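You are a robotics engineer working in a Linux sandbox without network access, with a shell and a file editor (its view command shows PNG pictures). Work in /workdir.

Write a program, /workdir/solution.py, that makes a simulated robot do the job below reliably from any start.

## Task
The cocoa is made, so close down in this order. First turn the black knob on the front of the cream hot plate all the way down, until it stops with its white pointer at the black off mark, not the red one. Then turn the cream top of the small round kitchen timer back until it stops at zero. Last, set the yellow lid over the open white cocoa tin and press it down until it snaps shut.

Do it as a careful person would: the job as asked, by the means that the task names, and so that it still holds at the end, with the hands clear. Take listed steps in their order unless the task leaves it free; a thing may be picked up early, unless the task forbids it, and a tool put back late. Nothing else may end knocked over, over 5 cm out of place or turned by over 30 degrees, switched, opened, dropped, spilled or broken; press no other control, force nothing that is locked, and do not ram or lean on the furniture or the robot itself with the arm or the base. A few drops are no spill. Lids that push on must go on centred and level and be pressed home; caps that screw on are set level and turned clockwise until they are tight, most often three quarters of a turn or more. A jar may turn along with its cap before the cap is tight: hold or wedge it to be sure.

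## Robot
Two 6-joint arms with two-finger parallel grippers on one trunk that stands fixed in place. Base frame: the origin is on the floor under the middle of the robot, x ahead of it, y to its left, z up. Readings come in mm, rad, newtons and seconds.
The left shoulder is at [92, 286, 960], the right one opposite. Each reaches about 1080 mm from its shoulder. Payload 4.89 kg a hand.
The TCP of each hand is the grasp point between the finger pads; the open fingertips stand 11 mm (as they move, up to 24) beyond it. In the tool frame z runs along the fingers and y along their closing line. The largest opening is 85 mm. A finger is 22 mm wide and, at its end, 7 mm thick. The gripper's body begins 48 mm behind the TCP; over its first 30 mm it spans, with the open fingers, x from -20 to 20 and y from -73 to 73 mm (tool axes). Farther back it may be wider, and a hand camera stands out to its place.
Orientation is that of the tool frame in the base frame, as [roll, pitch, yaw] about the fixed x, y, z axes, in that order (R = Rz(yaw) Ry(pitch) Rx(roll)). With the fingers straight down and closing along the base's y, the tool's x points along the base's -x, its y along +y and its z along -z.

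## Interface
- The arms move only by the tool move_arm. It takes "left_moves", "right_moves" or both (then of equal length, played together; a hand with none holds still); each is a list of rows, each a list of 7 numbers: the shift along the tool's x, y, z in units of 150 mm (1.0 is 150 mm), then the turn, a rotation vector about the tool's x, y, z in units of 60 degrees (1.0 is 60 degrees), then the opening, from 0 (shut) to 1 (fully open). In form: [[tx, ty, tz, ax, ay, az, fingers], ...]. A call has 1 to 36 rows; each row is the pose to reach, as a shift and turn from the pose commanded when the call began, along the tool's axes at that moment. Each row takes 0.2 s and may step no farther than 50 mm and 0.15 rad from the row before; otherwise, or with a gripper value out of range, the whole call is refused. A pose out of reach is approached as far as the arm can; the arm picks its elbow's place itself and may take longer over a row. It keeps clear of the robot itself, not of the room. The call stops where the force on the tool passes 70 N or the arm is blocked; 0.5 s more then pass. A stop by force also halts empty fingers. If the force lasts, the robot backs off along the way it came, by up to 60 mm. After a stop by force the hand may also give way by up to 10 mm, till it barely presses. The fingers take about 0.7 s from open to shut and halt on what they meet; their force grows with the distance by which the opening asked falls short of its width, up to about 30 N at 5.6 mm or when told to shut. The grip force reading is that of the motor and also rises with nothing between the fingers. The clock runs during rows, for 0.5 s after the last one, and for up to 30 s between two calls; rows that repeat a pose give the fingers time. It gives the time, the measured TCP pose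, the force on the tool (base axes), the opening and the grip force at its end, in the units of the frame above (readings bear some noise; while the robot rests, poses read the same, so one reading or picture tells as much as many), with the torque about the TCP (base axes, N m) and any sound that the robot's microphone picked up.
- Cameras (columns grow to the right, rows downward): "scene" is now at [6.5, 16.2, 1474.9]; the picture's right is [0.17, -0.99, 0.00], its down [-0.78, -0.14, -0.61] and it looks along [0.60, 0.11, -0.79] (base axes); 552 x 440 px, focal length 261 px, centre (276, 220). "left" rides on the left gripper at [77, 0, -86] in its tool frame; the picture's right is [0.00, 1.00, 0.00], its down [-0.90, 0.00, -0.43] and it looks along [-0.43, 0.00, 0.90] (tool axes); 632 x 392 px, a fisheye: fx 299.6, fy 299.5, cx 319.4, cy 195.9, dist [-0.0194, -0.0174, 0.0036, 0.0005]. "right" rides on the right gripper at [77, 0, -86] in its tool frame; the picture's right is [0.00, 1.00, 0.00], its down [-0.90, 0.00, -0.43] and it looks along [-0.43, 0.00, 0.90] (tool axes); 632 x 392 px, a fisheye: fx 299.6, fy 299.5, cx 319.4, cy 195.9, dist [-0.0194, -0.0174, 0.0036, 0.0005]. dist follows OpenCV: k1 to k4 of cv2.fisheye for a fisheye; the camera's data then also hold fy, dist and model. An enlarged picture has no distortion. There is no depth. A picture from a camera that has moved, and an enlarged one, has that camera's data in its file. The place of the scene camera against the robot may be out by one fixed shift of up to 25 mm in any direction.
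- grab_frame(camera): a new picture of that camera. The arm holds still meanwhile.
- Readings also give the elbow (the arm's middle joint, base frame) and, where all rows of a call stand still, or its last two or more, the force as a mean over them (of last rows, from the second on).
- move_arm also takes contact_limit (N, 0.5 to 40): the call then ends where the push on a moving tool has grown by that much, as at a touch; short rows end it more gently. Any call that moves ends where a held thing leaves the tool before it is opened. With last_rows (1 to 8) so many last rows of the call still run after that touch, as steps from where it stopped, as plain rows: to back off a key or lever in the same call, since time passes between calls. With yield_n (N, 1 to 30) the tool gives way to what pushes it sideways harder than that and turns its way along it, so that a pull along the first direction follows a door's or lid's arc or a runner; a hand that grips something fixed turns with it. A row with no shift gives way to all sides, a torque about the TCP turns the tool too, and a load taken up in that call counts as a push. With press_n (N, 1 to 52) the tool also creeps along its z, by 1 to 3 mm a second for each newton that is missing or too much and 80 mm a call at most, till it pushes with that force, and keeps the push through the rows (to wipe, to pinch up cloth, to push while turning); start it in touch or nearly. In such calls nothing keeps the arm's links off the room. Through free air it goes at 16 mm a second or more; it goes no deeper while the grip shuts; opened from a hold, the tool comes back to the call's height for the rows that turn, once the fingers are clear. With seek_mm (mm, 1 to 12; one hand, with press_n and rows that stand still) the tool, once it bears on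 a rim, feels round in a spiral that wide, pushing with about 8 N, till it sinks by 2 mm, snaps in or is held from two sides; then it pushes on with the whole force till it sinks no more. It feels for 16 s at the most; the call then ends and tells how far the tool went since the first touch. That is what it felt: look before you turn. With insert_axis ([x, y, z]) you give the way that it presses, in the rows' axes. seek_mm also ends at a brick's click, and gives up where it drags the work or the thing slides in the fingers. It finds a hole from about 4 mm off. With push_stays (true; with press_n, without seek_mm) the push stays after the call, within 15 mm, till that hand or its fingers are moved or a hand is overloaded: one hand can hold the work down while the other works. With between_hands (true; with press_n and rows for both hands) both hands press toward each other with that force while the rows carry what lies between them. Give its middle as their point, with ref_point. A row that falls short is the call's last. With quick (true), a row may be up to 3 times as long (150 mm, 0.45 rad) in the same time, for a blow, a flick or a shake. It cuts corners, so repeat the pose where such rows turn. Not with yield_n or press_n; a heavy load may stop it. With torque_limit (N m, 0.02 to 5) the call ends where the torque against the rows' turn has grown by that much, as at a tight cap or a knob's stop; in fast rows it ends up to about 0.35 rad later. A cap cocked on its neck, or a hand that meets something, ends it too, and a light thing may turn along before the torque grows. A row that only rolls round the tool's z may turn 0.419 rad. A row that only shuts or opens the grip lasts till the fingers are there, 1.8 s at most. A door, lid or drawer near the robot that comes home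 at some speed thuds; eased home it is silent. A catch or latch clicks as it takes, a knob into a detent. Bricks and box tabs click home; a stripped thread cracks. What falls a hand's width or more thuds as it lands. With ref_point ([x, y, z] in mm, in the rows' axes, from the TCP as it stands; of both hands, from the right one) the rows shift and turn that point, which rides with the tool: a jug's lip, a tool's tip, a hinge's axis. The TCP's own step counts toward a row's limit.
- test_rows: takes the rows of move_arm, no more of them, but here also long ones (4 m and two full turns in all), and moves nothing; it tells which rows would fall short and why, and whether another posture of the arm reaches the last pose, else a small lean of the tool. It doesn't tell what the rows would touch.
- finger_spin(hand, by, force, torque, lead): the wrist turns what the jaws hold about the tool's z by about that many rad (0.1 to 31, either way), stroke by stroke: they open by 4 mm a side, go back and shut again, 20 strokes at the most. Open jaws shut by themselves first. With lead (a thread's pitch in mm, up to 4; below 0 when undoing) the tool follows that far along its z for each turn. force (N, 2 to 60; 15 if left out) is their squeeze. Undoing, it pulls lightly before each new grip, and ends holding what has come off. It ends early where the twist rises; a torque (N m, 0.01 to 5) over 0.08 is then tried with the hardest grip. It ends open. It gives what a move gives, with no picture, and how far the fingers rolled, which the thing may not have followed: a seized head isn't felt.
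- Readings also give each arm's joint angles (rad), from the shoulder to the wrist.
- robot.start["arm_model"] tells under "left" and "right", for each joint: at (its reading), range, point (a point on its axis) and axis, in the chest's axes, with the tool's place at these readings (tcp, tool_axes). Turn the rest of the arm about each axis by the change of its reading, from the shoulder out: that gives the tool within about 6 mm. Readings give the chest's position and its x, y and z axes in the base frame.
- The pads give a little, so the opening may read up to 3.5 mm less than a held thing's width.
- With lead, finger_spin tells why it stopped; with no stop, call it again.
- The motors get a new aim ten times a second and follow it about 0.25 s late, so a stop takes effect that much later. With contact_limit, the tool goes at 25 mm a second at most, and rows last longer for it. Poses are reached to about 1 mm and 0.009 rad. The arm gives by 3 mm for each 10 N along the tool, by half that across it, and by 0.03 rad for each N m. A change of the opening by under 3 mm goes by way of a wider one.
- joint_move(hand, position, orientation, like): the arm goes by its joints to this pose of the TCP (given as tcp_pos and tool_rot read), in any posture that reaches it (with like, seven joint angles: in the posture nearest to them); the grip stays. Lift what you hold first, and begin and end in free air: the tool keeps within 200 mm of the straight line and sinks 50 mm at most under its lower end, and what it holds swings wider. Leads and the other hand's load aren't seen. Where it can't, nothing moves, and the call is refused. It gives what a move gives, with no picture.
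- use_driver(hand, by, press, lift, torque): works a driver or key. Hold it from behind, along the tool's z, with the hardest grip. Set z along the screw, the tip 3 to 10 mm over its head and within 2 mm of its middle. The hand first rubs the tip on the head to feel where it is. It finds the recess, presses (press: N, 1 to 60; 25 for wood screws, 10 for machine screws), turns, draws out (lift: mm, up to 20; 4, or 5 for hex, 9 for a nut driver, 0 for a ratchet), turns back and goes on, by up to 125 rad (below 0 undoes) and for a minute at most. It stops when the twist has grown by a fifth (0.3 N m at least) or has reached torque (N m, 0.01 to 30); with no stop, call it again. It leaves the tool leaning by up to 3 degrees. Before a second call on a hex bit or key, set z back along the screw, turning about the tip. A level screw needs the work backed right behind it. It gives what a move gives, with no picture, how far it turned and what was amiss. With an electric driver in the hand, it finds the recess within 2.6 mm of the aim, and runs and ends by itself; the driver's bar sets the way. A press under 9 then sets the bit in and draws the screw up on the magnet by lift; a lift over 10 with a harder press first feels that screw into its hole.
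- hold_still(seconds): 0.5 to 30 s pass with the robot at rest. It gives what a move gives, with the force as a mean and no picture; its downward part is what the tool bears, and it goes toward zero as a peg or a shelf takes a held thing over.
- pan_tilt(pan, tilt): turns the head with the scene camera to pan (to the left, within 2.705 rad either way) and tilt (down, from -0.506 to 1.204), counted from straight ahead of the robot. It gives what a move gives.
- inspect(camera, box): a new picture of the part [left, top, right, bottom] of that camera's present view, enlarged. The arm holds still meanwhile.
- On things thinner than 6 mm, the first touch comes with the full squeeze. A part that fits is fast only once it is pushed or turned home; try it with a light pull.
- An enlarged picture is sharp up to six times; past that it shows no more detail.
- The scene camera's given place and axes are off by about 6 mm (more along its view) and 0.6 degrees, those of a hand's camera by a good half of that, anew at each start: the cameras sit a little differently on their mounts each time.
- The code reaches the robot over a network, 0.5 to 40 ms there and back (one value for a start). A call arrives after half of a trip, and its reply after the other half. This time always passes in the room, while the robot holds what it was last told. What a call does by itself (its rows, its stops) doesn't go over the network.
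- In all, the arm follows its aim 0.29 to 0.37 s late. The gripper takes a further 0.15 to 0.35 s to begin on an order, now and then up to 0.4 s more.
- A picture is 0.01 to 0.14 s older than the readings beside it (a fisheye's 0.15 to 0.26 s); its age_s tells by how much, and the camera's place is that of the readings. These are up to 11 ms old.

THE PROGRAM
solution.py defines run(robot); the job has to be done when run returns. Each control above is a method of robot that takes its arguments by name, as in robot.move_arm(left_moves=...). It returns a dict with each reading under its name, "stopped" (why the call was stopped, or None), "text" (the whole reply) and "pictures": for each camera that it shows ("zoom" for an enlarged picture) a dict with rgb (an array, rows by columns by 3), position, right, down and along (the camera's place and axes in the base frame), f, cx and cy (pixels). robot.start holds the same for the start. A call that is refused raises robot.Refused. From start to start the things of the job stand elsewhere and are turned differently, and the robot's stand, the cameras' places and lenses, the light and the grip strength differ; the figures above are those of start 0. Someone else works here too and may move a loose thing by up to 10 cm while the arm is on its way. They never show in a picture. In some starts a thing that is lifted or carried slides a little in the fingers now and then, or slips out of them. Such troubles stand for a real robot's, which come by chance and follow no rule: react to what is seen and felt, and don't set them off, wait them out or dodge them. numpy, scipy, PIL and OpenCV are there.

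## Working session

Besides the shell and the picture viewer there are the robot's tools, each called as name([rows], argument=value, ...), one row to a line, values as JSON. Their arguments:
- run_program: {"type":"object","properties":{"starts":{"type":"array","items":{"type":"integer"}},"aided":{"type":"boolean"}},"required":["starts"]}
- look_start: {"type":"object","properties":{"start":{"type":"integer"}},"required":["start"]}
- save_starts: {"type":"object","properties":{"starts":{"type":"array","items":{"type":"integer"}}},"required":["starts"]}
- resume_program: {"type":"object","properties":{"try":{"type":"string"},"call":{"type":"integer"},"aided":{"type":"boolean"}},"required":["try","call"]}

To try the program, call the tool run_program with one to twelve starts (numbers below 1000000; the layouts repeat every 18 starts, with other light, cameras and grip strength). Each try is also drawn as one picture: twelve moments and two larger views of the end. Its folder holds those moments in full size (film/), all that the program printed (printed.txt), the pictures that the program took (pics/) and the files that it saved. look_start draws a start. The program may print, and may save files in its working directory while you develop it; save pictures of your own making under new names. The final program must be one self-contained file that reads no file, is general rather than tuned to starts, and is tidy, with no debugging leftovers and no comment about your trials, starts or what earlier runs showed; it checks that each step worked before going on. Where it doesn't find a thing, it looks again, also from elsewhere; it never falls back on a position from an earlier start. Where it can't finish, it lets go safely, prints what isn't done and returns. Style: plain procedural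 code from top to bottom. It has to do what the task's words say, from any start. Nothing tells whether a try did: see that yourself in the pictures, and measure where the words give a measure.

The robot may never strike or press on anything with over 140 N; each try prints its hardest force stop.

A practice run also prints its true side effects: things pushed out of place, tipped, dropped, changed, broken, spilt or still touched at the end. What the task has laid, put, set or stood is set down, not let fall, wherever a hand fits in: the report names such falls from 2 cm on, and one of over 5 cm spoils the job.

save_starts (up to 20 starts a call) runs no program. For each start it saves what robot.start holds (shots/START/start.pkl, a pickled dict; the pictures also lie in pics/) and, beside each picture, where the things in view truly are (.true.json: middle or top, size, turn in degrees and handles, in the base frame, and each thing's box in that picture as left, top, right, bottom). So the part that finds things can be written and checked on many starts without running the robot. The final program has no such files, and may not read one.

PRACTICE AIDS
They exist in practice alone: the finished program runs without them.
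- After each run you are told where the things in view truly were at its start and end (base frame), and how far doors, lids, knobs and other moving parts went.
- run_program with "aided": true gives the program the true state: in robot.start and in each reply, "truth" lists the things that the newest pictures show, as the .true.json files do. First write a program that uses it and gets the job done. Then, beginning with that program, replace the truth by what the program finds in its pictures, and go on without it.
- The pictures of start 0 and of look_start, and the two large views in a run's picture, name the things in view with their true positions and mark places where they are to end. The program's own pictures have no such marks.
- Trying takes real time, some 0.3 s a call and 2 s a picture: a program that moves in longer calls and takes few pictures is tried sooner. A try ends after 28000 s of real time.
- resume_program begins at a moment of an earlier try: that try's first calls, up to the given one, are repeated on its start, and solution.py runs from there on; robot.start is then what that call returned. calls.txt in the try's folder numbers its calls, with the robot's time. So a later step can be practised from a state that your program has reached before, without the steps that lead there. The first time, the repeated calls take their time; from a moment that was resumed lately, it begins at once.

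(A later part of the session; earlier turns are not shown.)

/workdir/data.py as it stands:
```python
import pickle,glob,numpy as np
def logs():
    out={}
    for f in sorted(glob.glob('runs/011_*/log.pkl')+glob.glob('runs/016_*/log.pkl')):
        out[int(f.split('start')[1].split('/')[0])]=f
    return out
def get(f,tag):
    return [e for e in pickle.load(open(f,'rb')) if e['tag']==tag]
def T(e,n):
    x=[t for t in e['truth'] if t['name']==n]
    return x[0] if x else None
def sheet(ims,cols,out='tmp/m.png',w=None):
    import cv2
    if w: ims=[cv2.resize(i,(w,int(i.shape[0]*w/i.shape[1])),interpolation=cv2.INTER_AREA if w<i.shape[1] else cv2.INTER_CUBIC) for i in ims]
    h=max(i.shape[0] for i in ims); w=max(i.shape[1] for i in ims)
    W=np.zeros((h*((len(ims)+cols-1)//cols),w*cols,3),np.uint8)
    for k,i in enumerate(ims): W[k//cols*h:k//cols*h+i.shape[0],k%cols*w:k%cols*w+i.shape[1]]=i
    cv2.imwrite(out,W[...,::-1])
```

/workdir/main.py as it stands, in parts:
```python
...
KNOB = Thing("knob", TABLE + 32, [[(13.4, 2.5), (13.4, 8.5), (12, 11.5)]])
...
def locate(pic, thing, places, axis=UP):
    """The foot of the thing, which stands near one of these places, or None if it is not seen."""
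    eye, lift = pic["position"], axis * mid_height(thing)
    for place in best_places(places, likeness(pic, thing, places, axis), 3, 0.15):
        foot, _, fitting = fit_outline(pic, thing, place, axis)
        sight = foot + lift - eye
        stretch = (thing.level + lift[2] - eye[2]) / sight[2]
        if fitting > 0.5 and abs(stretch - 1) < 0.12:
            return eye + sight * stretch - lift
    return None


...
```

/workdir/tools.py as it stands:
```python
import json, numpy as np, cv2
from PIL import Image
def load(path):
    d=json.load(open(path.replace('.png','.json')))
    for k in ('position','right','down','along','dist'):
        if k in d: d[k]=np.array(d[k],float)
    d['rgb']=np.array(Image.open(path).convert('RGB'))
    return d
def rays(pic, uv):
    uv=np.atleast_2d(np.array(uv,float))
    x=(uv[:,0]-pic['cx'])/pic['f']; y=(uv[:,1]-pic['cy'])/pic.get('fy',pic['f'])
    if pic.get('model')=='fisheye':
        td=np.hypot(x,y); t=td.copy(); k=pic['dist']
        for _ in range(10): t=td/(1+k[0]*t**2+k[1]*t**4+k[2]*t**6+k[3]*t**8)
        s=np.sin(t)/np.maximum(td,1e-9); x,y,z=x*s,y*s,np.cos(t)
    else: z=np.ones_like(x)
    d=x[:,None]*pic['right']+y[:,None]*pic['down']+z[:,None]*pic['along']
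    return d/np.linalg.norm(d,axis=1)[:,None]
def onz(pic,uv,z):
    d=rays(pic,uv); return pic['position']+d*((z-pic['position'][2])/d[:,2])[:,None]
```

```bash
cd /workdir && cat -n main.py | sed -n 431,900p; cat tail.py; cat lidlog.sh; ls
```

```text
   431	        error = mounting_error(views, thing.level + mid_height(thing)) if len(views) >= 3 else None
   432	        if error is not None:
   433	            arm.mount = error
   434	            return foot
   435	    raise Stuck(f"the views of the {thing.name} do not agree")
   436	
   437	
   438	# ---------------------------------------------------------------- the hot plate
   439	
   440	def knob_pose(knob, facing, swing, back):
   441	    """Tool pose that leans in to the knob from above, swung clockwise about the knob's axis."""
   442	    swung = turn(-facing, swing)
   443	    tool = swung @ turn(np.cross(facing, UP), -35) @ down(bearing(-facing))
   444	    return knob - swung @ (6 * UP) - tool[:, 2] * (22 + back), tool
   445	
   446	
   447	def see_knob(pic, guess):
   448	    """Middle of the knob and the way that the hot plate faces, or None."""
   449	    disc = see(pic, PLATE, guess)
   450	    if disc is None:
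   451	        return None
   452	    places = grid(at_height(disc, KNOB.level), KNOB_OUT + 15, 2)
   453	    places = places[(np.abs(apart(places, disc) - KNOB_OUT) < 15) & (places[:, 0] < disc[0] - 70)]
   454	    knob = locate(pic, KNOB, places, unit(flat(pic["position"] - disc)))
   455	    if knob is None:
   456	        return None
   457	    facing = unit(flat(knob - disc))
   458	    knob = locate(pic, KNOB, knob[None], facing)
   459	    return None if knob is None else (knob, facing)
   460	
   461	
   462	def face_knob(arm):
   463	    """Find the hot plate and bring the hand in front of its knob: knob, facing, last picture."""
   464	    for guess in guesses(arm, PLATE):
   465	        facing = -X
   466	        knob = at_height(guess + KNOB_OUT * facing, KNOB.level)
   467	        hover(arm, knob_pose(knob, facing, 0, 300)[0], 0)
   468	        for back in (260, 170, 80):
   469	            move(arm, *knob_pose(knob, facing, 0, back), 1.0)
   470	            pic = look(arm)
   471	            seen = see_knob(pic, knob - KNOB_OUT * facing)
   472	            if seen is None:
   473	                move(arm, *knob_pose(knob, facing, 0, 300), 1.0)
   474	                break
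   475	            knob, facing = seen
   476	        else:
   477	            return knob, facing, pic
   478	    raise Stuck("the hot plate's knob is nowhere to be seen")
   479	
   480	
   481	def turn_to_off(arm, pic, knob, facing):
   482	    """Clockwise angle from the white pointer to the black mark that does not pass the red one."""
   483	    zoom = look_closer(arm, pic, knob, 75)
   484	    rgb = zoom["rgb"].astype(np.float32)
   485	    spots = grid(np.zeros(3), 11, 0.12)
   486	    spots = spots[np.linalg.norm(spots, axis=1) < 11, :2]
   487	    face = knob + 10 * facing + spots @ [UP, np.cross(UP, facing)]
   488	    white = sample(zoom, rgb.min(axis=2), face[None])[0]
   489	    bar = spots[white > (np.percentile(white, 99) + np.median(white)) / 2]
   490	    _, (length, width), (along, _) = np.linalg.svd(bar - bar.mean(0), full_matrices=False)
   491	    pointer = bearing(along * (along @ bar.mean(0)))
   492	
   493	    def redness(angle):
   494	        sideways = turn(-facing, angle) @ UP
   495	        patch = knob - 14 * facing + np.arange(20, 38, 0.3)[:, None, None] * sideways \
   496	            + np.arange(-6, 6, 0.3)[:, None] * UP
   497	        return np.percentile(sample(zoom, rgb[..., 0] - rgb[..., 1], patch), 95)
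   498	
   499	    black, red = sorted((90, 270), key=redness)
   500	    if length < 3.5 * width or redness(red) < redness(black) + 15:
   501	        raise Stuck("the knob's pointer or marks cannot be made out")
   502	    return (black - red) % 360 - (pointer - red) % 360
   503	
   504	
   505	def twist_knob(arm, knob, facing, angle):
   506	    """Turn the knob in short strokes, with a grip so light that it slips at the stop."""
   507	    way = np.sign(angle)
   508	    start = 2 - 14 * way
   509	    move(arm, *knob_pose(knob, facing, start, 40), 0.5, within=0.8)
   510	    if slide(arm, *knob_pose(knob, facing, start, 0), 0.5, step=5, contact_limit=6):
   511	        count = int(np.ceil(abs(angle) / 28))
   512	        for _ in range(count):
   513	            move(arm, *knob_pose(knob, facing, start, 0), 0.45, within=0.8)
   514	            stay(arm, 0.28)
   515	            swings = start + np.minimum(np.arange(2, 36, 2), abs(angle) / count) * way
   516	            follow(arm, [knob_pose(knob, facing, swing, 0) for swing in swings], 0.28)
   517	            stay(arm, 0.45)
   518	    place, tool = pose(arm)
   519	    move(arm, place - 40 * tool[:, 2], tool, 0.45)
   520	
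   521	
   522	def turn_off_hot_plate(arm):
   523	    knob, facing, pic = face_knob(arm)
   524	    left = turn_to_off(arm, pic, knob, facing)
   525	    way = np.copysign(1, left)
   526	    for _ in range(5):
   527	        twist_knob(arm, knob, facing, left + 12 * way)
   528	        move(arm, *knob_pose(knob, facing, 0, 80), 1.0)
   529	        pic = look(arm)
   530	        seen = see_knob(pic, knob - KNOB_OUT * facing)
   531	        if seen is None:
   532	            move(arm, *knob_pose(knob, facing, 0, 300), 1.0)
   533	            knob, facing, pic = face_knob(arm)
   534	        else:
   535	            knob, facing = seen
   536	        left = turn_to_off(arm, pic, knob, facing)
   537	        if left * way < 1.2:
   538	            move(arm, *knob_pose(knob, facing, 0, 300), 1.0)
   539	            return
   540	    raise Stuck("the knob's pointer does not get to the off mark")
   541	
   542	
   543	# ---------------------------------------------------------------- the timer
   544	
   545	def read_timer(arm, foot):
   546	    """Angle from the 0 of the scale to the red mark, viewed all round; None if it is not clear."""
   547	    clock = np.arange(0, 360, 0.25)
   548	    ink, red = np.zeros(len(clock)), np.zeros(len(clock))
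   549	    for side in (135, 45, -45, -135):
   550	        yaw = easy_yaw(arm, foot) + side
   551	        hover(arm, at_height(foot - 50 * heading(yaw), HOVER), yaw)
   552	        pic = look(arm)
   553	        seen = see(pic, TIMER, foot, 12)
   554	        if seen is None or apart(seen, foot) > 4:
   555	            return None
   556	        zoom = look_closer(arm, pic, seen + 40 * UP, 62)
   557	        wall = fit_outline(zoom, TIMER, seen)[0] + 31.5 * heading(clock)[:, None]
   558	        r, g, _ = np.moveaxis(tones(zoom).colour, -1, 0)
   559	        numerals = sample(zoom, g, wall + np.arange(41.5, 46, 0.25)[:, None] * UP)
   560	        redness = sample(zoom, r - g, wall + np.arange(23, 29, 0.5)[:, None] * UP).mean(1)
   561	        near = np.abs(wrap(clock - yaw - 180)) < 46
   562	        ink[near] = ramp(grey_closing(numerals.max(1), 21, mode="wrap") - numerals.min(1), 0.12, 0.3)[near]
   563	        red[near] = (redness - median_filter(redness, 61, mode="wrap"))[near]
   564	
   565	    # The scale has a narrow 0, wide numerals at 10, 20, 40 and 50 minutes, and none at 30.
   566	    printed = np.abs(wrap(clock)) < 3.75
   567	    for minutes in (10, 20, 40, 50):
   568	        printed |= np.abs(wrap(clock - 6 * minutes)) < 7.5
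   569	    match = [np.corrcoef(ink, np.roll(printed, shift))[0, 1] for shift in range(len(clock))]
   570	    red = gaussian_filter1d(red, 6, mode="wrap")
   571	    if not (np.max(match) > 0.85 and red.max() > 0.05):
   572	        return None
   573	    return (clock[red.argmax()] - clock[np.argmax(match)] + 4) % 360 - 4
   574	
   575	
   576	def twist_timer(arm, foot, angle):
   577	    """Turn the top back, pressing down so that the table holds the timer's base."""
   578	    yaw = easy_yaw(arm, foot) - angle / 2
   579	    hover(arm, at_height(foot, HOVER), yaw)
   580	    move(arm, foot + 95 * UP, down(yaw), 1.0, within=0.8)
   581	    seen = see(look(arm), TIMER, foot, 12)
   582	    if seen is not None and apart(seen, foot) < 4 \
   583	            and slide(arm, seen + 57 * UP, down(yaw), 1.0, step=5, contact_limit=6):
   584	        stay(arm, 0.0)
   585	        if abs(reading(arm, "width") - 62) < 5:
   586	            press = float(min(12, 0.6 * reading(arm, "grip_force")))
   587	            stay(arm, 0.0, rows=6, press_n=press)
   588	            place, tool = pose(arm)
   589	            follow(arm, [(place, turn(UP, part) @ tool) for part in np.linspace(0, angle, 36)], 0.0, press_n=press)
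   590	        stay(arm, 1.0)
   591	    place, tool = pose(arm)
   592	    move(arm, at_height(place, HOVER), tool, 1.0)
   593	
   594	
   595	def zero_timer(arm, foot):
   596	    turned = False
   597	    for _ in range(8):
   598	        foot = find(arm, TIMER, foot)
   599	        left = read_timer(arm, foot)
   600	        if left is None:
   601	            continue
   602	        if turned and left < 2:
   603	            return foot
   604	        twist_timer(arm, foot, min(left + 4, 120))
   605	        turned = True
   606	    raise Stuck("the timer's scale does not show zero")
   607	
   608	
   609	# ---------------------------------------------------------------- the lid
   610	
   611	def hook_pose(anchor, tool, point, beyond, height, tilt):
   612	    """Tilted pose that has a point of the tool beyond (along the closing line) and above the anchor."""
   613	    tilted = turn(np.cross(tool[:, 1], UP), -tilt) @ tool
   614	    return anchor + tool[:, 1] * beyond + UP * height - tilted @ point, tilted
   615	
   616	
   617	def hook(arm, anchor, tool, point, way, opening):
   618	    """Lead a point of the tool gently through a list of (beyond, height, tilt); False at a touch."""
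   619	    move(arm, *hook_pose(anchor, tool, point, *way[0]), opening, step=10, within=0.8)
   620	    steps = np.concatenate([np.linspace(a, b, n + 1)[1:] for a, b, n in zip(way, way[1:], (6, 6, 16, 4))])
   621	    return follow(arm, [hook_pose(anchor, tool, point, *step) for step in steps], opening, contact_limit=4)
   622	
   623	
   624	def roomy_yaw(arm, lid, others):
   625	    """A yaw for gripping the lid that keeps the camera and the knuckles away from other things."""
   626	    yaws = easy_yaw(arm, lid) + np.arange(-130, 131, 10)
   627	    room = [min(apart(lid + down(yaw) @ part, others).min() for part in (95 * X, 65 * Y, -65 * Y))
   628	            for yaw in yaws]
   629	    return yaws[np.argmax(np.minimum(room, 130) - 0.01 * np.abs(yaws - yaws.mean()))]
   630	
   631	
   632	def lid_below(arm, lid, yaw, height):
   633	    """Bring the open hand this high over the lid and see exactly where the lid lies."""
   634	    move(arm, lid + height * UP, down(yaw), 1.0, step=25)
   635	    seen = see(look(arm), LID, lid, 12)
   636	    if seen is None or apart(seen, lid) > 10:
   637	        raise Stuck("the lid is not where it was seen")
   638	    return seen
   639	
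   640	
   641	def lies_open_side_up(arm, lid, yaw):
   642	    """Feel with the fingertips whether the lid is hollow from above."""
   643	    move(arm, lid + 60 * UP, down(yaw), 0.1, step=10)
   644	    hollow = slide(arm, lid + (SHUT_TIPS + 9) * UP, down(yaw), 0.1, step=2, contact_limit=4)
   645	    move(arm, lid + 60 * UP, down(yaw), 0.1)
   646	    return hollow
   647	
   648	
   649	def grip_lid(arm, lid, yaw):
   650	    """The fingers barely pass the skirt, so one nudges the lid aside before the other comes down."""
   651	    for twist in (0, 11, 5.5, 17, -5.5, -11):
   652	        lid = lid_below(arm, lid, yaw + twist, 45)
   653	        tool = down(yaw + twist)
   654	        way = [(3.5, 25, 9), (3.5, 8, 9), (-2, 8, 9), (-2, 8, 0), (-2, 4, 0)]
   655	        if hook(arm, lid + HALF_OPEN * tool[:, 1], tool, np.array([0, HALF_OPEN, OPEN_TIPS]), way, 1.0):
   656	            stay(arm, 0.0)
   657	            arm.lid_from = pose(arm)
   658	            return
   659	    raise Stuck("the fingers do not get round the lid")
   660	
   661	
   662	def see_held_lid(arm, pic):
   663	    """Foot of the lid in tool axes, if it sits squarely in the fingers."""
   664	    place, tool = pose(arm)
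   665	    feet = place + (grid(np.zeros(3), 16, 2)[:, [0, 2, 1]] + 15 * UP) @ tool.T
   666	    scores = likeness(pic, LID, feet, -tool[:, 2])
   667	    if scores.max() < 0.6 or reading(arm, "width") < 70:
   668	        raise Stuck("the lid has left the fingers")
   669	    foot, axis, _ = fit_outline(pic, LID, feet[scores.argmax()], -tool[:, 2], may_tilt=True)
   670	    if -axis @ tool[:, 2] < np.cos(np.radians(6)):
   671	        raise Stuck("the lid has tilted in the fingers")
   672	    return (foot - place) @ tool
   673	
   674	
   675	def lid_depth(arm):
   676	    """How far the held lid reaches below the height of the tin's rim."""
   677	    held = see_held_lid(arm, look(arm))
   678	    place, tool = pose(arm)
   679	    return TIN.level - (place + tool @ held)[2]
   680	
   681	
   682	def carry(arm, place, tool):
   683	    """Lift the held lid just clear of the tin and take it across."""
   684	    here, axes = pose(arm)
   685	    move(arm, at_height(here, CARRY), axes, 0.0, step=25)
   686	    move(arm, at_height(place, CARRY), tool, 0.0, step=25)
   687	
   688	
   689	def set_lid(arm, tin):
   690	    """Hook the held lid over the far side of the rim, level it and press it down."""
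   691	    yaw = easy_yaw(arm, tin)
   692	    tool = down(yaw)
   693	    for _ in range(3):
   694	        carry(arm, tin + 55 * heading(yaw), tool)
   695	        pic = look(arm)
   696	        before, tin = tin, see(pic, TIN, tin)
   697	        if tin is None:
   698	            raise Stuck("the tin is not where it was seen")
   699	        if apart(tin, before) < 10:
   700	            break
   701	
   702	    rim, held = tin + TIN_RADIUS * tool[:, 1], see_held_lid(arm, pic)
   703	    way = [(6, 6, 13), (6, -5, 13), (-3.5, -5, 13), (-6, -7, 0), (-6, -10, 0)]
   704	    move(arm, *hook_pose(rim, tool, held + TIN_RADIUS * Y, 6, 16, 13), 0.0, step=15)
   705	    held = see_held_lid(arm, look(arm))
   706	    hook(arm, rim, tool, held + TIN_RADIUS * Y, way, 0.0)
   707	    if pose(arm)[1][2, 2] > -0.998 or lid_depth(arm) < 7:
   708	        raise Stuck("the lid does not go over the rim")
   709	    stay(arm, 0.0, rows=8, press_n=15)
   710	    borne = reading(arm, "contact_force")[2] > 5
   711	    if not (snapped(arm) or borne and abs(lid_depth(arm) - LID_SEAT) < 5):
   712	        raise Stuck("the lid does not sit on the tin")
   713	    return at_height(pose(arm)[0], TIN.level)
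   714	
   715	
   716	def put_lid_back(arm):
   717	    """Set the lid down where it was picked up, if it is still in the hand, and open the hand."""
   718	    if arm.lid_from is not None and reading(arm, "width") > 70 and not snapped(arm):
   719	        place, tool = arm.lid_from
   720	        try:
   721	            carry(arm, place, tool)
   722	            slide(arm, place - 15 * UP, tool, 0.0, step=4, contact_limit=6)
   723	        except Stuck as trouble:
   724	            print(f"Could not take the lid back: {trouble}.")
   725	    release(arm)
   726	
   727	
   728	def release(arm):
   729	    stay(arm, 1.0)
   730	    arm.lid_from = None
   731	    place, tool = pose(arm)
   732	    slide(arm, place - 30 * tool[:, 2], tool, 1.0, step=5)
   733	
   734	
   735	def snapped(arm):
   736	    return any("snap" in sound for sound in arm.sounds)
   737	
   738	
   739	def see_lid_on_tin(arm, tin):
   740	    """Foot of the lid if it lies over the tin's mouth and reaches well down over it, else None."""
   741	    hover(arm, at_height(tin, TIN.level + 70), easy_yaw(arm, tin))
   742	    pic = look(arm)
   743	    feet = grid(tin - LID_SEAT * UP, 40, 3)
   744	    scores = likeness(pic, LID, feet)
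   745	    foot, _, fitting = fit_outline(pic, LID, feet[scores.argmax()])
   746	    sits = scores.max() > 0.6 and fitting > 0.5 and abs(foot[2] - feet[0, 2] - 2) < 6
   747	    return foot if sits else None
   748	
   749	
   750	def press_with_fingertips(arm, foot):
   751	    """Press the middle of the lid down with the shut hand, harder and harder until it snaps."""
   752	    tool = pose(arm)[1]
   753	    touch = at_height(foot, TIN.level - LID_SEAT + LID_HEIGHT + SHUT_TIPS)
   754	    move(arm, touch + 25 * UP, tool, 0.2, within=1.0)
   755	    slide(arm, touch - 6 * UP, tool, 0.2, step=2, contact_limit=4)
   756	    for force in (20, 32, 45):
   757	        if not snapped(arm):
   758	            stay(arm, 0.2, rows=8, press_n=force)
   759	    move(arm, touch + 40 * UP, tool, 0.2, step=10)
   760	
   761	
   762	def close_tin(arm, timer):
   763	    tin = calibrate(arm, TIN)
   764	    lid = None
   765	    for attempt in range(10):
   766	        lid = find(arm, LID, lid)
   767	        yaw = roomy_yaw(arm, lid, np.array([tin, timer]))
   768	        hover(arm, at_height(lid, HOVER), yaw)
   769	        try:
   770	            lid = lid_below(arm, lid, yaw, HOVER - TABLE)
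   771	            if attempt > 0 and lies_open_side_up(arm, lid, yaw):
   772	                break
   773	            grip_lid(arm, lid, yaw)
   774	            tin = set_lid(arm, tin)
   775	            release(arm)
   776	        except Stuck as trouble:
   777	            print(f"Trying again because {trouble}.")
   778	            put_lid_back(arm)
   779	        foot = see_lid_on_tin(arm, tin)
   780	        if foot is not None and not snapped(arm):
   781	            press_with_fingertips(arm, foot)
   782	            foot = see_lid_on_tin(arm, tin)
   783	        if foot is not None and snapped(arm):
   784	            return
   785	        if foot is not None:
   786	            raise Stuck("the lid is on the tin but does not snap shut")
   787	        tin = find(arm, TIN, tin)
   788	    raise Stuck("the lid could not be set on the tin")
   789	
   790	
   791	# ---------------------------------------------------------------- the job
   792	
   793	def run(robot):
   794	    left, right = new_arm(robot, "left"), new_arm(robot, "right")
   795	    to_do = ["turn the hot plate off", "turn the timer back to zero", "snap the lid onto the tin"]
   796	    try:
   797	        park(left)
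   798	        timer = calibrate(right, TIMER)
   799	        turn_off_hot_plate(right)
   800	        print("Done:", to_do.pop(0))
   801	        timer = zero_timer(right, timer)
   802	        print("Done:", to_do.pop(0))
   803	        park(right)
   804	        close_tin(left, timer)
   805	        print("Done:", to_do.pop(0))
   806	        park(left)
   807	    except (Stuck, robot.Refused) as trouble:
   808	        print(f"Stopped because {trouble}. Not done: {'; '.join(to_do) or 'clear the hands'}.")
   809	        for arm in (right, left):
   810	            try:
   811	                put_lid_back(arm)
   812	                park(arm)
   813	            except (Stuck, robot.Refused) as trouble:
   814	                print(f"The {arm.side} hand is not clear: {trouble}.")


# ---- development tracing (not part of the final program)
import time as _time
np.set_printoptions(precision=1, suppress=True, linewidth=200)
_arms = []
def _log(t):
    with open("trace.txt", "a") as f: f.write(t + "\n")
def _fmt(v):
    if isinstance(v, SimpleNamespace): return v.side[0].upper()
    if isinstance(v, Thing): return v.name
    if isinstance(v, dict): return "pic"
    if isinstance(v, np.ndarray): return str(v) if v.size <= 6 else "."
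    if isinstance(v, (tuple, list)): return "(" + ",".join(_fmt(x) for x in v) + ")" if len(v) < 4 else ".."
    if isinstance(v, (float, np.floating)): return "%.1f" % v
    return str(v)
def _now():
    return max([a.reply["time_s"] for a in _arms] + [0])
def _trace(name):
    f = globals()[name]
    def g(*a, **k):
        r = f(*a, **k)
        _log("%5.0f %s(%s) -> %s" % (_now(), name, ",".join(_fmt(x) for x in a), _fmt(r)))
        return r
    globals()[name] = g
for _n in ("see", "find", "mounting_error", "see_knob", "turn_to_off", "read_timer", "twist_timer", "see_held_lid", "grip_lid", "lies_open_side_up", "turn_lid_over",
           "set_lid", "lid_depth", "see_lid_on_tin", "press_with_fingertips", "put_lid_back"):
    if _n in globals(): _trace(_n)
_new_arm = new_arm
def new_arm(robot, side):
    _arms.append(_new_arm(robot, side)); return _arms[-1]
_follow = follow
def follow(arm, poses, opening, **o):
    r = _follow(arm, poses, opening, **o)
    if not r or o or arm.reply.get("heard"):
        _log("%5.0f   follow %s n=%d open=%.2f %s -> tcp %s miss %s F %s M %s w %.1f g %.1f stop=%s heard=%s" % (
            _now(), arm.side[0], len(poses), opening, o, pose(arm)[0], pose(arm)[0] - poses[-1][0], reading(arm, "contact_force"),
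            np.round(100 * reading(arm, "moment")), reading(arm, "width"), reading(arm, "grip_force"), arm.reply["stopped"], arm.reply.get("heard")))
    return r
for d in "$@"; do echo "== $d"; sed -n '/see(pic,lid/,$p' runs/$d/trace.txt | grep "follow\|held_lid\|lid_on_tin\|fingertips" | sed -e 's/stop=stopped in row/ST/; s/(left hand): the force on the tool.*heard/ heard/; s/(left hand): the held thing left the tool.*heard/ DROP heard/; s/heard=None//; s/stop=None//; s/follow l //; s/tcp \[[^]]*\] //; s/see_held_lid(L,pic)/held/; s/contact_limit/cl/; s/  */ /g' | cut -c1-150; done
aided1.py
aided2.py
c1.py
c2.py
c3.py
c4.py
c5.py
c6.py
cache.py
data.py
exp1.py
exp2.py
kin.py
lib0.py
lidlog.sh
main.py
mont.py
pics
runs
shots
solution.py
start0
t1.py
t10.py
t11.py
t12.py
t13.py
t14.py
t2.py
t3.py
t4.py
t5.py
t6.py
t7.py
t8.py
t9.py
tail.py
tmp
tools.py
vis.py
```

```bash
cd /workdir && python - <<'E'
s=open('main.py').read()
s=s.replace("""        if fitting > 0.5 and abs(stretch - 1) < 0.12:
""","""        if fitting > (0.35 if thing is KNOB else 0.5) and abs(stretch - 1) < 0.12:
""")
open('main.py','w').write(s)
E
cat main.py tail.py > solution.py; python -c "import solution"; cat t14.py; ls runs | tail -30
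```

```text
from main import *
from tools import load
from data import sheet
import glob
np.set_printoptions(precision=2,suppress=True,linewidth=220)
fs=sorted(glob.glob('runs/024_start53/pics/*right.png'))
P=[(f,load(f)) for f in fs]; P=[(f,p) for f,p in P if p['along'][0]>.6][:3]
ims=[]
for f,p in P:
    disc=see(p,PLATE,np.array([1090,-210,0.])); print(f,disc)
    if disc is None: continue
    places = grid(at_height(disc, KNOB.level), KNOB_OUT + 15, 2)
    places = places[(np.abs(apart(places, disc) - KNOB_OUT) < 15) & (places[:, 0] < disc[0] - 70)]
    ax=unit(flat(p["position"] - disc)); sc=likeness(p,KNOB,places,ax)
    for pl in best_places(places,sc,3,.15):
        g,_,q=fit_outline(p,KNOB,pl,ax); print('  ',pl,sc.max(),g,q,(772-p['position'][2])/(g-p['position'])[2])
    u,v=project(p,np.array([976,-210,772.])).astype(int); ims.append(p['rgb'][v-50:v+40,u-70:u+70])
sheet(ims,3,w=420)
019_start36
020_start37
020_start38
020_start39
020_start40
020_start41
020_start42
020_start43
020_start44
020_start45
020_start46
020_start47
020_start48
021_start45
022_start43
023_start37
023_start41
023_start43
023_start44
023_start45
023_start47
024_start38
024_start40
024_start43
024_start45
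024_start49
024_start50
024_start51
024_start52
024_start53
```

run_program(starts=[54,55,56,57,58,59,60,61,62,63,64,65])

```text
start 54: the program ran to its end; ended at 374 s after 250 calls; force stops 0; side effects: none; picture: runs/025_start54/film.png
truly, at the start (base frame, mm): hot plate dial middle [1026.0, -110.0, 772.0], turned to -70.0 degrees (shut -170.0, open 0.0); dial middle [448.0, -200.0, 788.0], turned to 89.3 degrees (shut 0.0, open 355.0); cocoa tin middle [582.0, 470.0, 803.0], turned 93.0 degrees; kitchen timer middle [448.0, -200.0, 757.0], turned -168.0 degrees; frother whisk middle [725.0, -130.0, 753.0], turned to -0.0 degrees (shut 0.0, open 360.0); battery milk frother middle [725.0, 1.0, 753.0], turned -90.0 degrees; lid middle [570.0, 70.0, 749.0], turned -90.0 degrees; steel measuring spoon middle [737.0, 217.0, 743.0], turned 75.0 degrees; trivet middle [900.0, -165.0, 747.0], turned -90.0 degrees; teaspoon middle [795.0, 110.0, 747.0], turned -80.0 degrees
truly, at the end (base frame, mm): dial middle [449.0, -200.0, 788.0], turned to 0.0 degrees (shut 0.0, open 355.0); cocoa tin middle [584.0, 465.0, 803.0], turned 97.0 degrees; lid middle [584.0, 465.0, 860.0], turned -12.0 degrees
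truly, parts that move: hot plate dial turns from -170 (shut) to 0 (open) degrees: -70 at the start, -170 to -70 on the way, -170 at the end; dial turns from 0 (shut) to 355 (open) degrees: 89.3 at the start, -0 to 89.3 on the way, 0 at the end; frother whisk turns from 0 (shut) to 360 (open) degrees: -0 at the start, -0 to -0 on the way, -0 at the end; frother switch slides from 0 (shut) to 8 (open) mm: 0 at the start, 0 to 0 on the way, 0 at the end; moka pot lid turns from 0 (shut) to 112 (open) degrees: -0 at the start, -0 to -0 on the way, -0 at the end
Done: turn the hot plate off
Done: turn the timer back to zero
Trying again because a move stopped in row 16 (left hand): the held thing left the tool; the commanded pose is now the measured one.
Done: snap the lid onto the tin

start 55: the program ran to its end; ended at 289 s after 190 calls; force stops 0; side effects: none; picture: runs/025_start55/film.png
truly, at the start (base frame, mm): hot plate dial middle [976.0, -110.0, 772.0], turned to -70.0 degrees (shut -170.0, open 0.0); dial middle [482.0, -120.0, 788.0], turned to 89.2 degrees (shut 0.0, open 355.0); cocoa tin middle [429.0, 422.0, 803.0], turned -123.0 degrees; kitchen timer middle [482.0, -120.0, 757.0], turned 168.0 degrees; frother whisk middle [675.0, -130.0, 753.0], turned to -0.0 degrees (shut 0.0, open 360.0); frother switch middle [675.0, -10.0, 769.0], slid to 0.0 (shut 0.0, open 8.0); battery milk frother middle [675.0, 1.0, 753.0], turned -90.0 degrees; lid middle [520.0, 70.0, 749.0], turned -90.0 degrees; steel measuring spoon middle [687.0, 217.0, 743.0], turned 75.0 degrees; trivet middle [850.0, -165.0, 747.0], turned -90.0 degrees; teaspoon middle [745.0, 110.0, 747.0], turned -80.0 degrees; tall tumbler middle [860.0, 240.0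, 798.0], turned -90.0 degrees; coffee funnel basket middle [892.0, 654.0, 800.0], turned -33.0 degrees; steel milk jug middle [860.0, 0.0, 795.0], turned -130.0 degrees; wooden grounds cup middle [887.0, 651.0, 778.0], turned -70.0 degrees; jar lid middle [881.0, 758.0, 863.0], turned 8.0 degrees
truly, at the end (base frame, mm): hot plate dial middle [976.0, -110.0, 772.0], turned to -170.0 degrees (shut -170.0, open 0.0); dial middle [483.0, -119.0, 788.0], turned to 0.0 degrees (shut 0.0, open 355.0); cocoa tin middle [431.0, 419.0, 803.0], turned -124.0 degrees; lid middle [431.0, 419.0, 860.0], turned -64.0 degrees; kitchen scale tare button middle [794.0, -725.0, 929.0], slid to -0.0 (shut 0.0, open 2.0)
truly, parts that move: hot plate dial turns from -170 (shut) to 0 (open) degrees: -70 at the start, -170 to -69.9 on the way, -170 at the end; dial turns from 0 (shut) to 355 (open) degrees: 89.2 at the start, -0 to 89.2 on the way, 0 at the end; frother whisk turns from 0 (shut) to 360 (open) degrees: -0 at the start, -0 to -0 on the way, -0 at the end; frother switch slides from 0 (shut) to 8 (open) mm: 0 at the start, 0 to 0 on the way, 0 at the end; kitchen scale tare button slides from 0 (shut) to 2 (open) mm: -0 at the start, -0 to -0 on the way, -0 at the end
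Done: turn the hot plate off
Done: turn the timer back to zero
Done: snap the lid onto the tin

start 56: the program ran to its end; ended at 283 s after 185 calls; force stops 0; side effects: none; picture: runs/025_start56/film.png
truly, at the start (base frame, mm): hot plate dial middle [1026.0, -160.0, 772.0], turned to -70.0 degrees (shut -170.0, open 0.0); dial middle [492.0, -247.0, 788.0], turned to 89.2 degrees (shut 0.0, open 355.0); cocoa tin middle [620.0, 239.0, 803.0], turned -160.0 degrees; frother whisk middle [725.0, -180.0, 753.0], turned to -0.0 degrees (shut 0.0, open 360.0); kitchen timer middle [492.0, -247.0, 757.0], turned 25.0 degrees; frother switch middle [725.0, -60.0, 769.0], slid to 0.0 (shut 0.0, open 8.0); steel measuring spoon middle [737.0, 167.0, 743.0], turned 75.0 degrees; battery milk frother middle [725.0, -49.0, 753.0], turned -90.0 degrees; trivet middle [900.0, -215.0, 747.0], turned -90.0 degrees; lid middle [570.0, 20.0, 749.0], turned -90.0 degrees; tall tumbler middle [910.0, 190.0, 798.0], turned -90.0 degrees; steel milk jug middle [910.0, -50.0, 795.0], turned -130.0 degrees; teaspoon middle [795.0, 60.0, 747.0], turned -80.0 degrees; espresso cup middle [880.0, 80.0, 768.0], turned -120.0 degrees
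truly, at the end (base frame, mm): dial middle [493.0, -247.0, 788.0], turned to 0.0 degrees (shut 0.0, open 355.0); cocoa tin middle [620.0, 233.0, 803.0], turned -159.0 degrees; lid middle [620.0, 233.0, 860.0], turned -81.0 degrees; kitchen timer middle [493.0, -247.0, 757.0], turned 31.0 degrees
truly, parts that move: hot plate dial turns from -170 (shut) to 0 (open) degrees: -70 at the start, -170 to -70 on the way, -170 at the end; dial turns from 0 (shut) to 355 (open) degrees: 89.2 at the start, -0 to 89.2 on the way, 0 at the end; frother whisk turns from 0 (shut) to 360 (open) degrees: -0 at the start, -0 to -0 on the way, -0 at the end; frother switch slides from 0 (shut) to 8 (open) mm: 0 at the start, 0 to 0 on the way, 0 at the end; moka pot lid turns from 0 (shut) to 112 (open) degrees: -0 at the start, -0 to -0 on the way, -0 at the end
Done: turn the hot plate off
Done: turn the timer back to zero
Done: snap the lid onto the tin

start 57: the program ran to its end; ended at 292 s after 190 calls; force stops 0; side effects: none; picture: runs/025_start57/film.png
truly, at the start (base frame, mm): dial middle [534.0, -202.0, 788.0], turned to 89.2 degrees (shut 0.0, open 355.0); cocoa tin middle [412.0, -58.0, 803.0], turned -8.0 degrees; frother whisk middle [675.0, -230.0, 753.0], turned to -0.0 degrees (shut 0.0, open 360.0); steel measuring spoon middle [687.0, 118.0, 743.0], turned 75.0 degrees; lid middle [520.0, -30.0, 749.0], turned -90.0 degrees; trivet middle [850.0, -265.0, 747.0], turned -90.0 degrees; kitchen timer middle [534.0, -202.0, 757.0], turned -118.0 degrees; frother switch middle [675.0, -110.0, 769.0], slid to 0.0 (shut 0.0, open 8.0); teaspoon middle [745.0, 10.0, 747.0], turned -80.0 degrees; battery milk frother middle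 [675.0, -99.0, 753.0], turned -90.0 degrees; tall tumbler middle [860.0, 140.0, 798.0], turned -90.0 degrees; espresso cup middle [830.0, 30.0, 768.0], turned -120.0 degrees; kitchen scale middle [880.0, -770.0, 919.0], turned -90.0 degrees; kitchen scale tare button middle [794.0, -825.0, 929.0], slid to -0.0 (shut 0.0, open 2.0); steel milk jug middle [860.0, -100.0, 795.0], turned -130.0 degrees
truly, at the end (base frame, mm): dial middle [536.0, -200.0, 788.0], turned to 0.0 degrees (shut 0.0, open 355.0); cocoa tin middle [410.0, -62.0, 803.0], turned -5.0 degrees
truly, parts that move: dial turns from 0 (shut) to 355 (open) degrees: 89.2 at the start, -0 to 89.2 on the way, 0 at the end; frother whisk turns from 0 (shut) to 360 (open) degrees: -0 at the start, -0 to -0 on the way, -0 at the end; frother switch slides from 0 (shut) to 8 (open) mm: 0 at the start, 0 to 0 on the way, 0 at the end; kitchen scale tare button slides from 0 (shut) to 2 (open) mm: -0 at the start, -0 to -0 on the way, -0 at the end; hot plate dial turns from -170 (shut) to 0 (open) degrees: -70 at the start, -170 to -69.8 on the way, -170 at the end
Done: turn the hot plate off
Done: turn the timer back to zero
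Done: snap the lid onto the tin

start 58: the program ran to its end; ended at 284 s after 185 calls; force stops 0; side effects: none; picture: runs/025_start58/film.png
truly, at the start (base frame, mm): hot plate dial middle [1026.0, -160.0, 772.0], turned to -70.0 degrees (shut -170.0, open 0.0); dial middle [489.0, -89.0, 788.0], turned to 89.2 degrees (shut 0.0, open 355.0); cocoa tin middle [588.0, 245.0, 803.0], turned -105.0 degrees; frother whisk middle [725.0, -180.0, 753.0], turned to -0.0 degrees (shut 0.0, open 360.0); kitchen timer middle [489.0, -89.0, 757.0], turned 170.0 degrees; frother switch middle [725.0, -60.0, 769.0], slid to 0.0 (shut 0.0, open 8.0); battery milk frother middle [725.0, -49.0, 753.0], turned -90.0 degrees; steel measuring spoon middle [737.0, 167.0, 743.0], turned 75.0 degrees; trivet middle [900.0, -215.0, 747.0], turned -90.0 degrees; lid middle [570.0, 20.0, 749.0], turned -90.0 degrees; tall tumbler middle [910.0, 190.0, 798.0], turned -90.0 degrees
truly, at the end (base frame, mm): dial middle [490.0, -87.0, 788.0], turned to 0.0 degrees (shut 0.0, open 355.0); cocoa tin middle [588.0, 239.0, 803.0], turned -105.0 degrees; lid middle [588.0, 239.0, 860.0], turned 8.0 degrees
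truly, parts that move: hot plate dial turns from -170 (shut) to 0 (open) degrees: -70 at the start, -170 to -70 on the way, -170 at the end; dial turns from 0 (shut) to 355 (open) degrees: 89.2 at the start, -0 to 89.2 on the way, 0 at the end; frother whisk turns from 0 (shut) to 360 (open) degrees: -0 at the start, -0 to -0 on the way, -0 at the end; frother switch slides from 0 (shut) to 8 (open) mm: 0 at the start, 0 to 0 on the way, 0 at the end; moka pot lid turns from 0 (shut) to 112 (open) degrees: -0 at the start, -0 to -0 on the way, -0 at the end
Done: turn the hot plate off
Done: turn the timer back to zero
Done: snap the lid onto the tin

start 59: the program ran to its end; ended at 275 s after 186 calls; force stops 0; side effects: none; picture: runs/025_start59/film.png
truly, at the start (base frame, mm): hot plate dial middle [1026.0, -160.0, 772.0], turned to -70.0 degrees (shut -170.0, open 0.0); dial middle [720.0, -288.0, 788.0], turned to 89.3 degrees (shut 0.0, open 355.0); cocoa tin middle [512.0, 133.0, 803.0], turned -178.0 degrees; kitchen timer middle [720.0, -288.0, 757.0], turned -149.0 degrees; steel measuring spoon middle [737.0, 167.0, 743.0], turned 75.0 degrees; lid middle [570.0, 20.0, 749.0], turned -90.0 degrees; frother whisk middle [725.0, -180.0, 753.0], turned to -0.0 degrees (shut 0.0, open 360.0); teaspoon middle [795.0, 60.0, 747.0], turned -80.0 degrees; tall tumbler middle [910.0, 190.0, 798.0], turned -90.0 degrees; battery milk frother middle [725.0, -49.0, 753.0], turned -90.0 degrees; frother switch middle [725.0, -60.0, 769.0], slid to 0.0 (shut 0.0, open 8.0); trivet middle [900.0, -215.0, 747.0], turned -90.0 degrees; espresso cup middle [880.0, 80.0, 768.0], turned -120.0 degrees; kitchen scale tare button middle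 [844.0, -775.0, 929.0], slid to -0.0 (shut 0.0, open 2.0)
truly, at the end (base frame, mm): hot plate dial middle [1026.0, -160.0, 772.0], turned to -170.0 degrees (shut -170.0, open 0.0); dial middle [722.0, -287.0, 788.0], turned to 0.0 degrees (shut 0.0, open 355.0); cocoa tin middle [509.0, 127.0, 803.0], turned -177.0 degrees
truly, parts that move: hot plate dial turns from -170 (shut) to 0 (open) degrees: -70 at the start, -170 to -70 on the way, -170 at the end; dial turns from 0 (shut) to 355 (open) degrees: 89.3 at the start, -0 to 89.3 on the way, 0 at the end; frother whisk turns from 0 (shut) to 360 (open) degrees: -0 at the start, -0 to -0 on the way, -0 at the end; frother switch slides from 0 (shut) to 8 (open) mm: 0 at the start, 0 to 0 on the way, 0 at the end; kitchen scale tare button slides from 0 (shut) to 2 (open) mm: -0 at the start, -0 to -0 on the way, -0 at the end
Done: turn the hot plate off
Done: turn the timer back to zero
Done: snap the lid onto the tin

start 60: the program ran to its end; ended at 286 s after 192 calls; force stops 0; side effects: none; picture: runs/025_start60/film.png
truly, at the start (base frame, mm): dial middle [604.0, -220.0, 788.0], turned to 89.1 degrees (shut 0.0, open 355.0); cocoa tin middle [473.0, 449.0, 803.0], turned -6.0 degrees; kitchen scale tare button middle [744.0, -725.0, 929.0], slid to -0.0 (shut 0.0, open 2.0); steel measuring spoon middle [637.0, 217.0, 743.0], turned 75.0 degrees; lid middle [470.0, 70.0, 749.0], turned -90.0 degrees
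truly, at the end (base frame, mm): dial middle [607.0, -216.0, 788.0], turned to 0.0 degrees (shut 0.0, open 355.0); cocoa tin middle [476.0, 443.0, 803.0], turned -8.0 degrees; lid middle [476.0, 443.0, 860.0], turned -59.0 degrees; kitchen scale middle [830.0, -670.0, 919.0], turned -90.0 degrees
truly, parts that move: dial turns from 0 (shut) to 355 (open) degrees: 89.1 at the start, -0 to 89.1 on the way, 0 at the end; kitchen scale tare button slides from 0 (shut) to 2 (open) mm: -0 at the start, -0 to -0 on the way, -0 at the end; frother whisk turns from 0 (shut) to 360 (open) degrees: -0 at the start, -0 to -0 on the way, -0 at the end; frother switch slides from 0 (shut) to 8 (open) mm: 0 at the start, 0 to 0 on the way, 0 at the end; hot plate dial turns from -170 (shut) to 0 (open) degrees: -70 at the start, -170 to -69.9 on the way, -170 at the end
Done: turn the hot plate off
Done: turn the timer back to zero
Done: snap the lid onto the tin

start 61: the program ran to its end; ended at 278 s after 187 calls; force stops 0; side effects: none; picture: runs/025_start61/film.png
truly, at the start (base frame, mm): hot plate dial middle [926.0, -160.0, 772.0], turned to -70.0 degrees (shut -170.0, open 0.0); dial middle [632.0, -253.0, 788.0], turned to 89.3 degrees (shut 0.0, open 355.0); cocoa tin middle [355.0, 214.0, 803.0], turned -92.0 degrees; steel measuring spoon middle [637.0, 167.0, 743.0], turned 75.0 degrees; kitchen timer middle [632.0, -253.0, 757.0], turned 49.0 degrees; frother whisk middle [625.0, -180.0, 753.0], turned to -0.0 degrees (shut 0.0, open 360.0); tall tumbler middle [810.0, 190.0, 798.0], turned -90.0 degrees; frother switch middle [625.0, -60.0, 769.0], slid to 0.0 (shut 0.0, open 8.0); battery milk frother middle [625.0, -49.0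, 753.0], turned -90.0 degrees; espresso cup middle [780.0, 80.0, 768.0], turned -120.0 degrees; teaspoon middle [695.0, 60.0, 747.0], turned -80.0 degrees; trivet middle [800.0, -215.0, 747.0], turned -90.0 degrees; lid middle [470.0, 20.0, 749.0], turned -90.0 degrees; steel milk jug middle [810.0, -50.0, 795.0], turned -130.0 degrees; moka pot lid middle [960.0, 340.0, 836.0], turned to -0.0 degrees (shut 0.0, open 112.0); moka pot top middle [950.0, 323.0, 787.0], turned 60.0 degrees
truly, at the end (base frame, mm): hot plate dial middle [926.0, -160.0, 772.0], turned to -170.0 degrees (shut -170.0, open 0.0); dial middle [632.0, -253.0, 788.0], turned to 0.0 degrees (shut 0.0, open 355.0); cocoa tin middle [353.0, 208.0, 803.0], turned -92.0 degrees; lid middle [353.0, 208.0, 860.0], turned -79.0 degrees; kitchen scale middle [830.0, -720.0, 919.0], turned -90.0 degrees
truly, parts that move: hot plate dial turns from -170 (shut) to 0 (open) degrees: -70 at the start, -170 to -70 on the way, -170 at the end; dial turns from 0 (shut) to 355 (open) degrees: 89.3 at the start, -0 to 89.3 on the way, 0 at the end; frother whisk turns from 0 (shut) to 360 (open) degrees: -0 at the start, -0 to -0 on the way, -0 at the end; frother switch slides from 0 (shut) to 8 (open) mm: 0 at the start, 0 to 0 on the way, 0 at the end; moka pot lid turns from 0 (shut) to 112 (open) degrees: -0 at the start, -0 to -0 on the way, -0 at the end; kitchen scale tare button slides from 0 (shut) to 2 (open) mm: -0 at the start, -0 to -0 on the way, -0 at the end
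Done: turn the hot plate off
Done: turn the timer back to zero
Done: snap the lid onto the tin

start 62: the program ran to its end; ended at 283 s after 190 calls; force stops 0; side effects: none; picture: runs/025_start62/film.png
truly, at the start (base frame, mm): dial middle [533.0, -128.0, 788.0], turned to 89.3 degrees (shut 0.0, open 355.0); cocoa tin middle [624.0, 431.0, 803.0], turned -142.0 degrees; kitchen timer middle [533.0, -128.0, 757.0], turned 114.0 degrees; frother whisk middle [725.0, -180.0, 753.0], turned to -0.0 degrees (shut 0.0, open 360.0); frother switch middle [725.0, -60.0, 769.0], slid to 0.0 (shut 0.0, open 8.0); lid middle [570.0, 20.0, 749.0], turned -90.0 degrees; battery milk frother middle [725.0, -49.0, 753.0], turned -90.0 degrees; steel measuring spoon middle [737.0, 167.0, 743.0], turned 75.0 degrees
truly, at the end (base frame, mm): dial middle [533.0, -129.0, 788.0], turned to 0.0 degrees (shut 0.0, open 355.0); cocoa tin middle [624.0, 427.0, 803.0], turned -138.0 degrees; lid middle [624.0, 426.0, 861.0], turned 3.0 degrees
truly, parts that move: dial turns from 0 (shut) to 355 (open) degrees: 89.3 at the start, -0 to 89.3 on the way, 0 at the end; frother whisk turns from 0 (shut) to 360 (open) degrees: -0 at the start, -0 to -0 on the way, -0 at the end; frother switch slides from 0 (shut) to 8 (open) mm: 0 at the start, 0 to 0 on the way, 0 at the end; hot plate dial turns from -170 (shut) to 0 (open) degrees: -70 at the start, -170 to -69.8 on the way, -170 at the end; moka pot lid turns from 0 (shut) to 112 (open) degrees: -0 at the start, -0 to -0 on the way, -0 at the end
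Done: turn the hot plate off
Done: turn the timer back to zero
Done: snap the lid onto the tin

start 63: the program ran to its end; ended at 297 s after 193 calls; force stops 0; side effects: none; picture: runs/025_start63/film.png
truly, at the start (base frame, mm): hot plate dial middle [1026.0, -160.0, 772.0], turned to -70.0 degrees (shut -170.0, open 0.0); dial middle [639.0, -220.0, 788.0], turned to 89.3 degrees (shut 0.0, open 355.0); cocoa tin middle [628.0, 237.0, 803.0], turned -95.0 degrees; kitchen timer middle [639.0, -220.0, 757.0], turned 134.0 degrees; frother whisk middle [725.0, -180.0, 753.0], turned to -0.0 degrees (shut 0.0, open 360.0); steel measuring spoon middle [737.0, 167.0, 743.0], turned 75.0 degrees; frother switch middle [725.0, -60.0, 769.0], slid to 0.0 (shut 0.0, open 8.0); battery milk frother middle [725.0, -49.0, 753.0], turned -90.0 degrees; lid middle [570.0, 20.0, 749.0], turned -90.0 degrees; tall tumbler middle [910.0, 190.0, 798.0], turned -90.0 degrees
truly, at the end (base frame, mm): dial middle [640.0, -219.0, 788.0], turned to 0.0 degrees (shut 0.0, open 355.0); cocoa tin middle [629.0, 231.0, 803.0], turned -95.0 degrees; lid middle [629.0, 231.0, 860.0], turned -81.0 degrees
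truly, parts that move: hot plate dial turns from -170 (shut) to 0 (open) degrees: -70 at the start, -170 to -70 on the way, -170 at the end; dial turns from 0 (shut) to 355 (open) degrees: 89.3 at the start, -0 to 89.3 on the way, 0 at the end; frother whisk turns from 0 (shut) to 360 (open) degrees: -0 at the start, -0 to -0 on the way, -0 at the end; frother switch slides from 0 (shut) to 8 (open) mm: 0 at the start, 0 to 0 on the way, 0 at the end; moka pot lid turns from 0 (shut) to 112 (open) degrees: -0 at the start, -0 to -0 on the way, -0 at the end
Done: turn the hot plate off
Done: turn the timer back to zero
Done: snap the lid onto the tin

start 64: the program ran to its end; ended at 275 s after 192 calls; force stops 0; side effects: none; picture: runs/025_start64/film.png
truly, at the start (base frame, mm): hot plate dial middle [926.0, -210.0, 772.0], turned to -70.0 degrees (shut -170.0, open 0.0); dial middle [489.0, -300.0, 788.0], turned to 89.3 degrees (shut 0.0, open 355.0); cocoa tin middle [451.0, 234.0, 803.0], turned 133.0 degrees; steel measuring spoon middle [637.0, 117.0, 743.0], turned 75.0 degrees; lid middle [470.0, -30.0, 749.0], turned -90.0 degrees; frother whisk middle [625.0, -230.0, 753.0], turned to -0.0 degrees (shut 0.0, open 360.0); kitchen timer middle [489.0, -300.0, 757.0], turned -166.0 degrees; teaspoon middle [695.0, 10.0, 747.0], turned -80.0 degrees; tall tumbler middle [810.0, 140.0, 798.0], turned -90.0 degrees; trivet middle [800.0, -265.0, 747.0], turned -90.0 degrees; frother switch middle [625.0, -110.0, 769.0], slid to 0.0 (shut 0.0, open 8.0); espresso cup middle [780.0, 30.0, 768.0], turned -120.0 degrees; battery milk frother middle [625.0, -99.0, 753.0], turned -90.0 degrees; steel milk jug middle [810.0,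 -100.0, 795.0], turned -130.0 degrees
truly, at the end (base frame, mm): dial middle [490.0, -301.0, 788.0], turned to 0.0 degrees (shut 0.0, open 355.0); cocoa tin middle [449.0, 232.0, 803.0], turned 136.0 degrees; lid middle [449.0, 232.0, 860.0], turned -67.0 degrees; kitchen timer middle [490.0, -301.0, 757.0], turned -161.0 degrees; jar lid middle [831.0, 658.0, 863.0], turned 8.0 degrees
truly, parts that move: hot plate dial turns from -170 (shut) to 0 (open) degrees: -70 at the start, -170 to -70 on the way, -170 at the end; dial turns from 0 (shut) to 355 (open) degrees: 89.3 at the start, -0 to 89.3 on the way, 0 at the end; frother whisk turns from 0 (shut) to 360 (open) degrees: -0 at the start, -0 to -0 on the way, -0 at the end; frother switch slides from 0 (shut) to 8 (open) mm: 0 at the start, 0 to 0 on the way, 0 at the end; kitchen scale tare button slides from 0 (shut) to 2 (open) mm: -0 at the start, -0 to -0 on the way, -0 at the end
Done: turn the hot plate off
Done: turn the timer back to zero
Done: snap the lid onto the tin

start 65: the program ran to its end; ended at 279 s after 187 calls; force stops 0; side effects: none; picture: runs/025_start65/film.png
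truly, at the start (base frame, mm): hot plate dial middle [976.0, -160.0, 772.0], turned to -70.0 degrees (shut -170.0, open 0.0); dial middle [548.0, -150.0, 788.0], turned to 89.2 degrees (shut 0.0, open 355.0); cocoa tin middle [420.0, 176.0, 803.0], turned 54.0 degrees; frother whisk middle [675.0, -180.0, 753.0], turned to -0.0 degrees (shut 0.0, open 360.0); trivet middle [850.0, -215.0, 747.0], turned -90.0 degrees; kitchen timer middle [548.0, -150.0, 757.0], turned 83.0 degrees; frother switch middle [675.0, -60.0, 769.0], slid to 0.0 (shut 0.0, open 8.0); steel measuring spoon middle [687.0, 167.0, 743.0], turned 75.0 degrees; battery milk frother middle [675.0, -49.0, 753.0], turned -90.0 degrees; steel milk jug middle [860.0, -50.0, 795.0], turned -130.0 degrees; lid middle [520.0, 20.0, 749.0], turned -90.0 degrees; tall tumbler middle [860.0, 190.0, 798.0], turned -90.0 degrees; teaspoon middle [745.0, 60.0, 747.0], turned -80.0 degrees; espresso cup middle [830.0, 80.0, 768.0], turned -120.0 degrees
truly, at the end (base frame, mm): dial middle [548.0, -150.0, 788.0], turned to 0.0 degrees (shut 0.0, open 355.0); cocoa tin middle [419.0, 171.0, 803.0], turned 54.0 degrees; lid middle [419.0, 171.0, 860.0], turned -13.0 degrees
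truly, parts that move: hot plate dial turns from -170 (shut) to 0 (open) degrees: -70 at the start, -170 to -70 on the way, -170 at the end; dial turns from 0 (shut) to 355 (open) degrees: 89.2 at the start, -0 to 89.2 on the way, 0 at the end; frother whisk turns from 0 (shut) to 360 (open) degrees: -0 at the start, -0 to -0 on the way, -0 at the end; frother switch slides from 0 (shut) to 8 (open) mm: 0 at the start, 0 to 0 on the way, 0 at the end; kitchen scale tare button slides from 0 (shut) to 2 (open) mm: -0 at the start, -0 to -0 on the way, -0 at the end
Done: turn the hot plate off
Done: turn the timer back to zero
Done: snap the lid onto the tin
```

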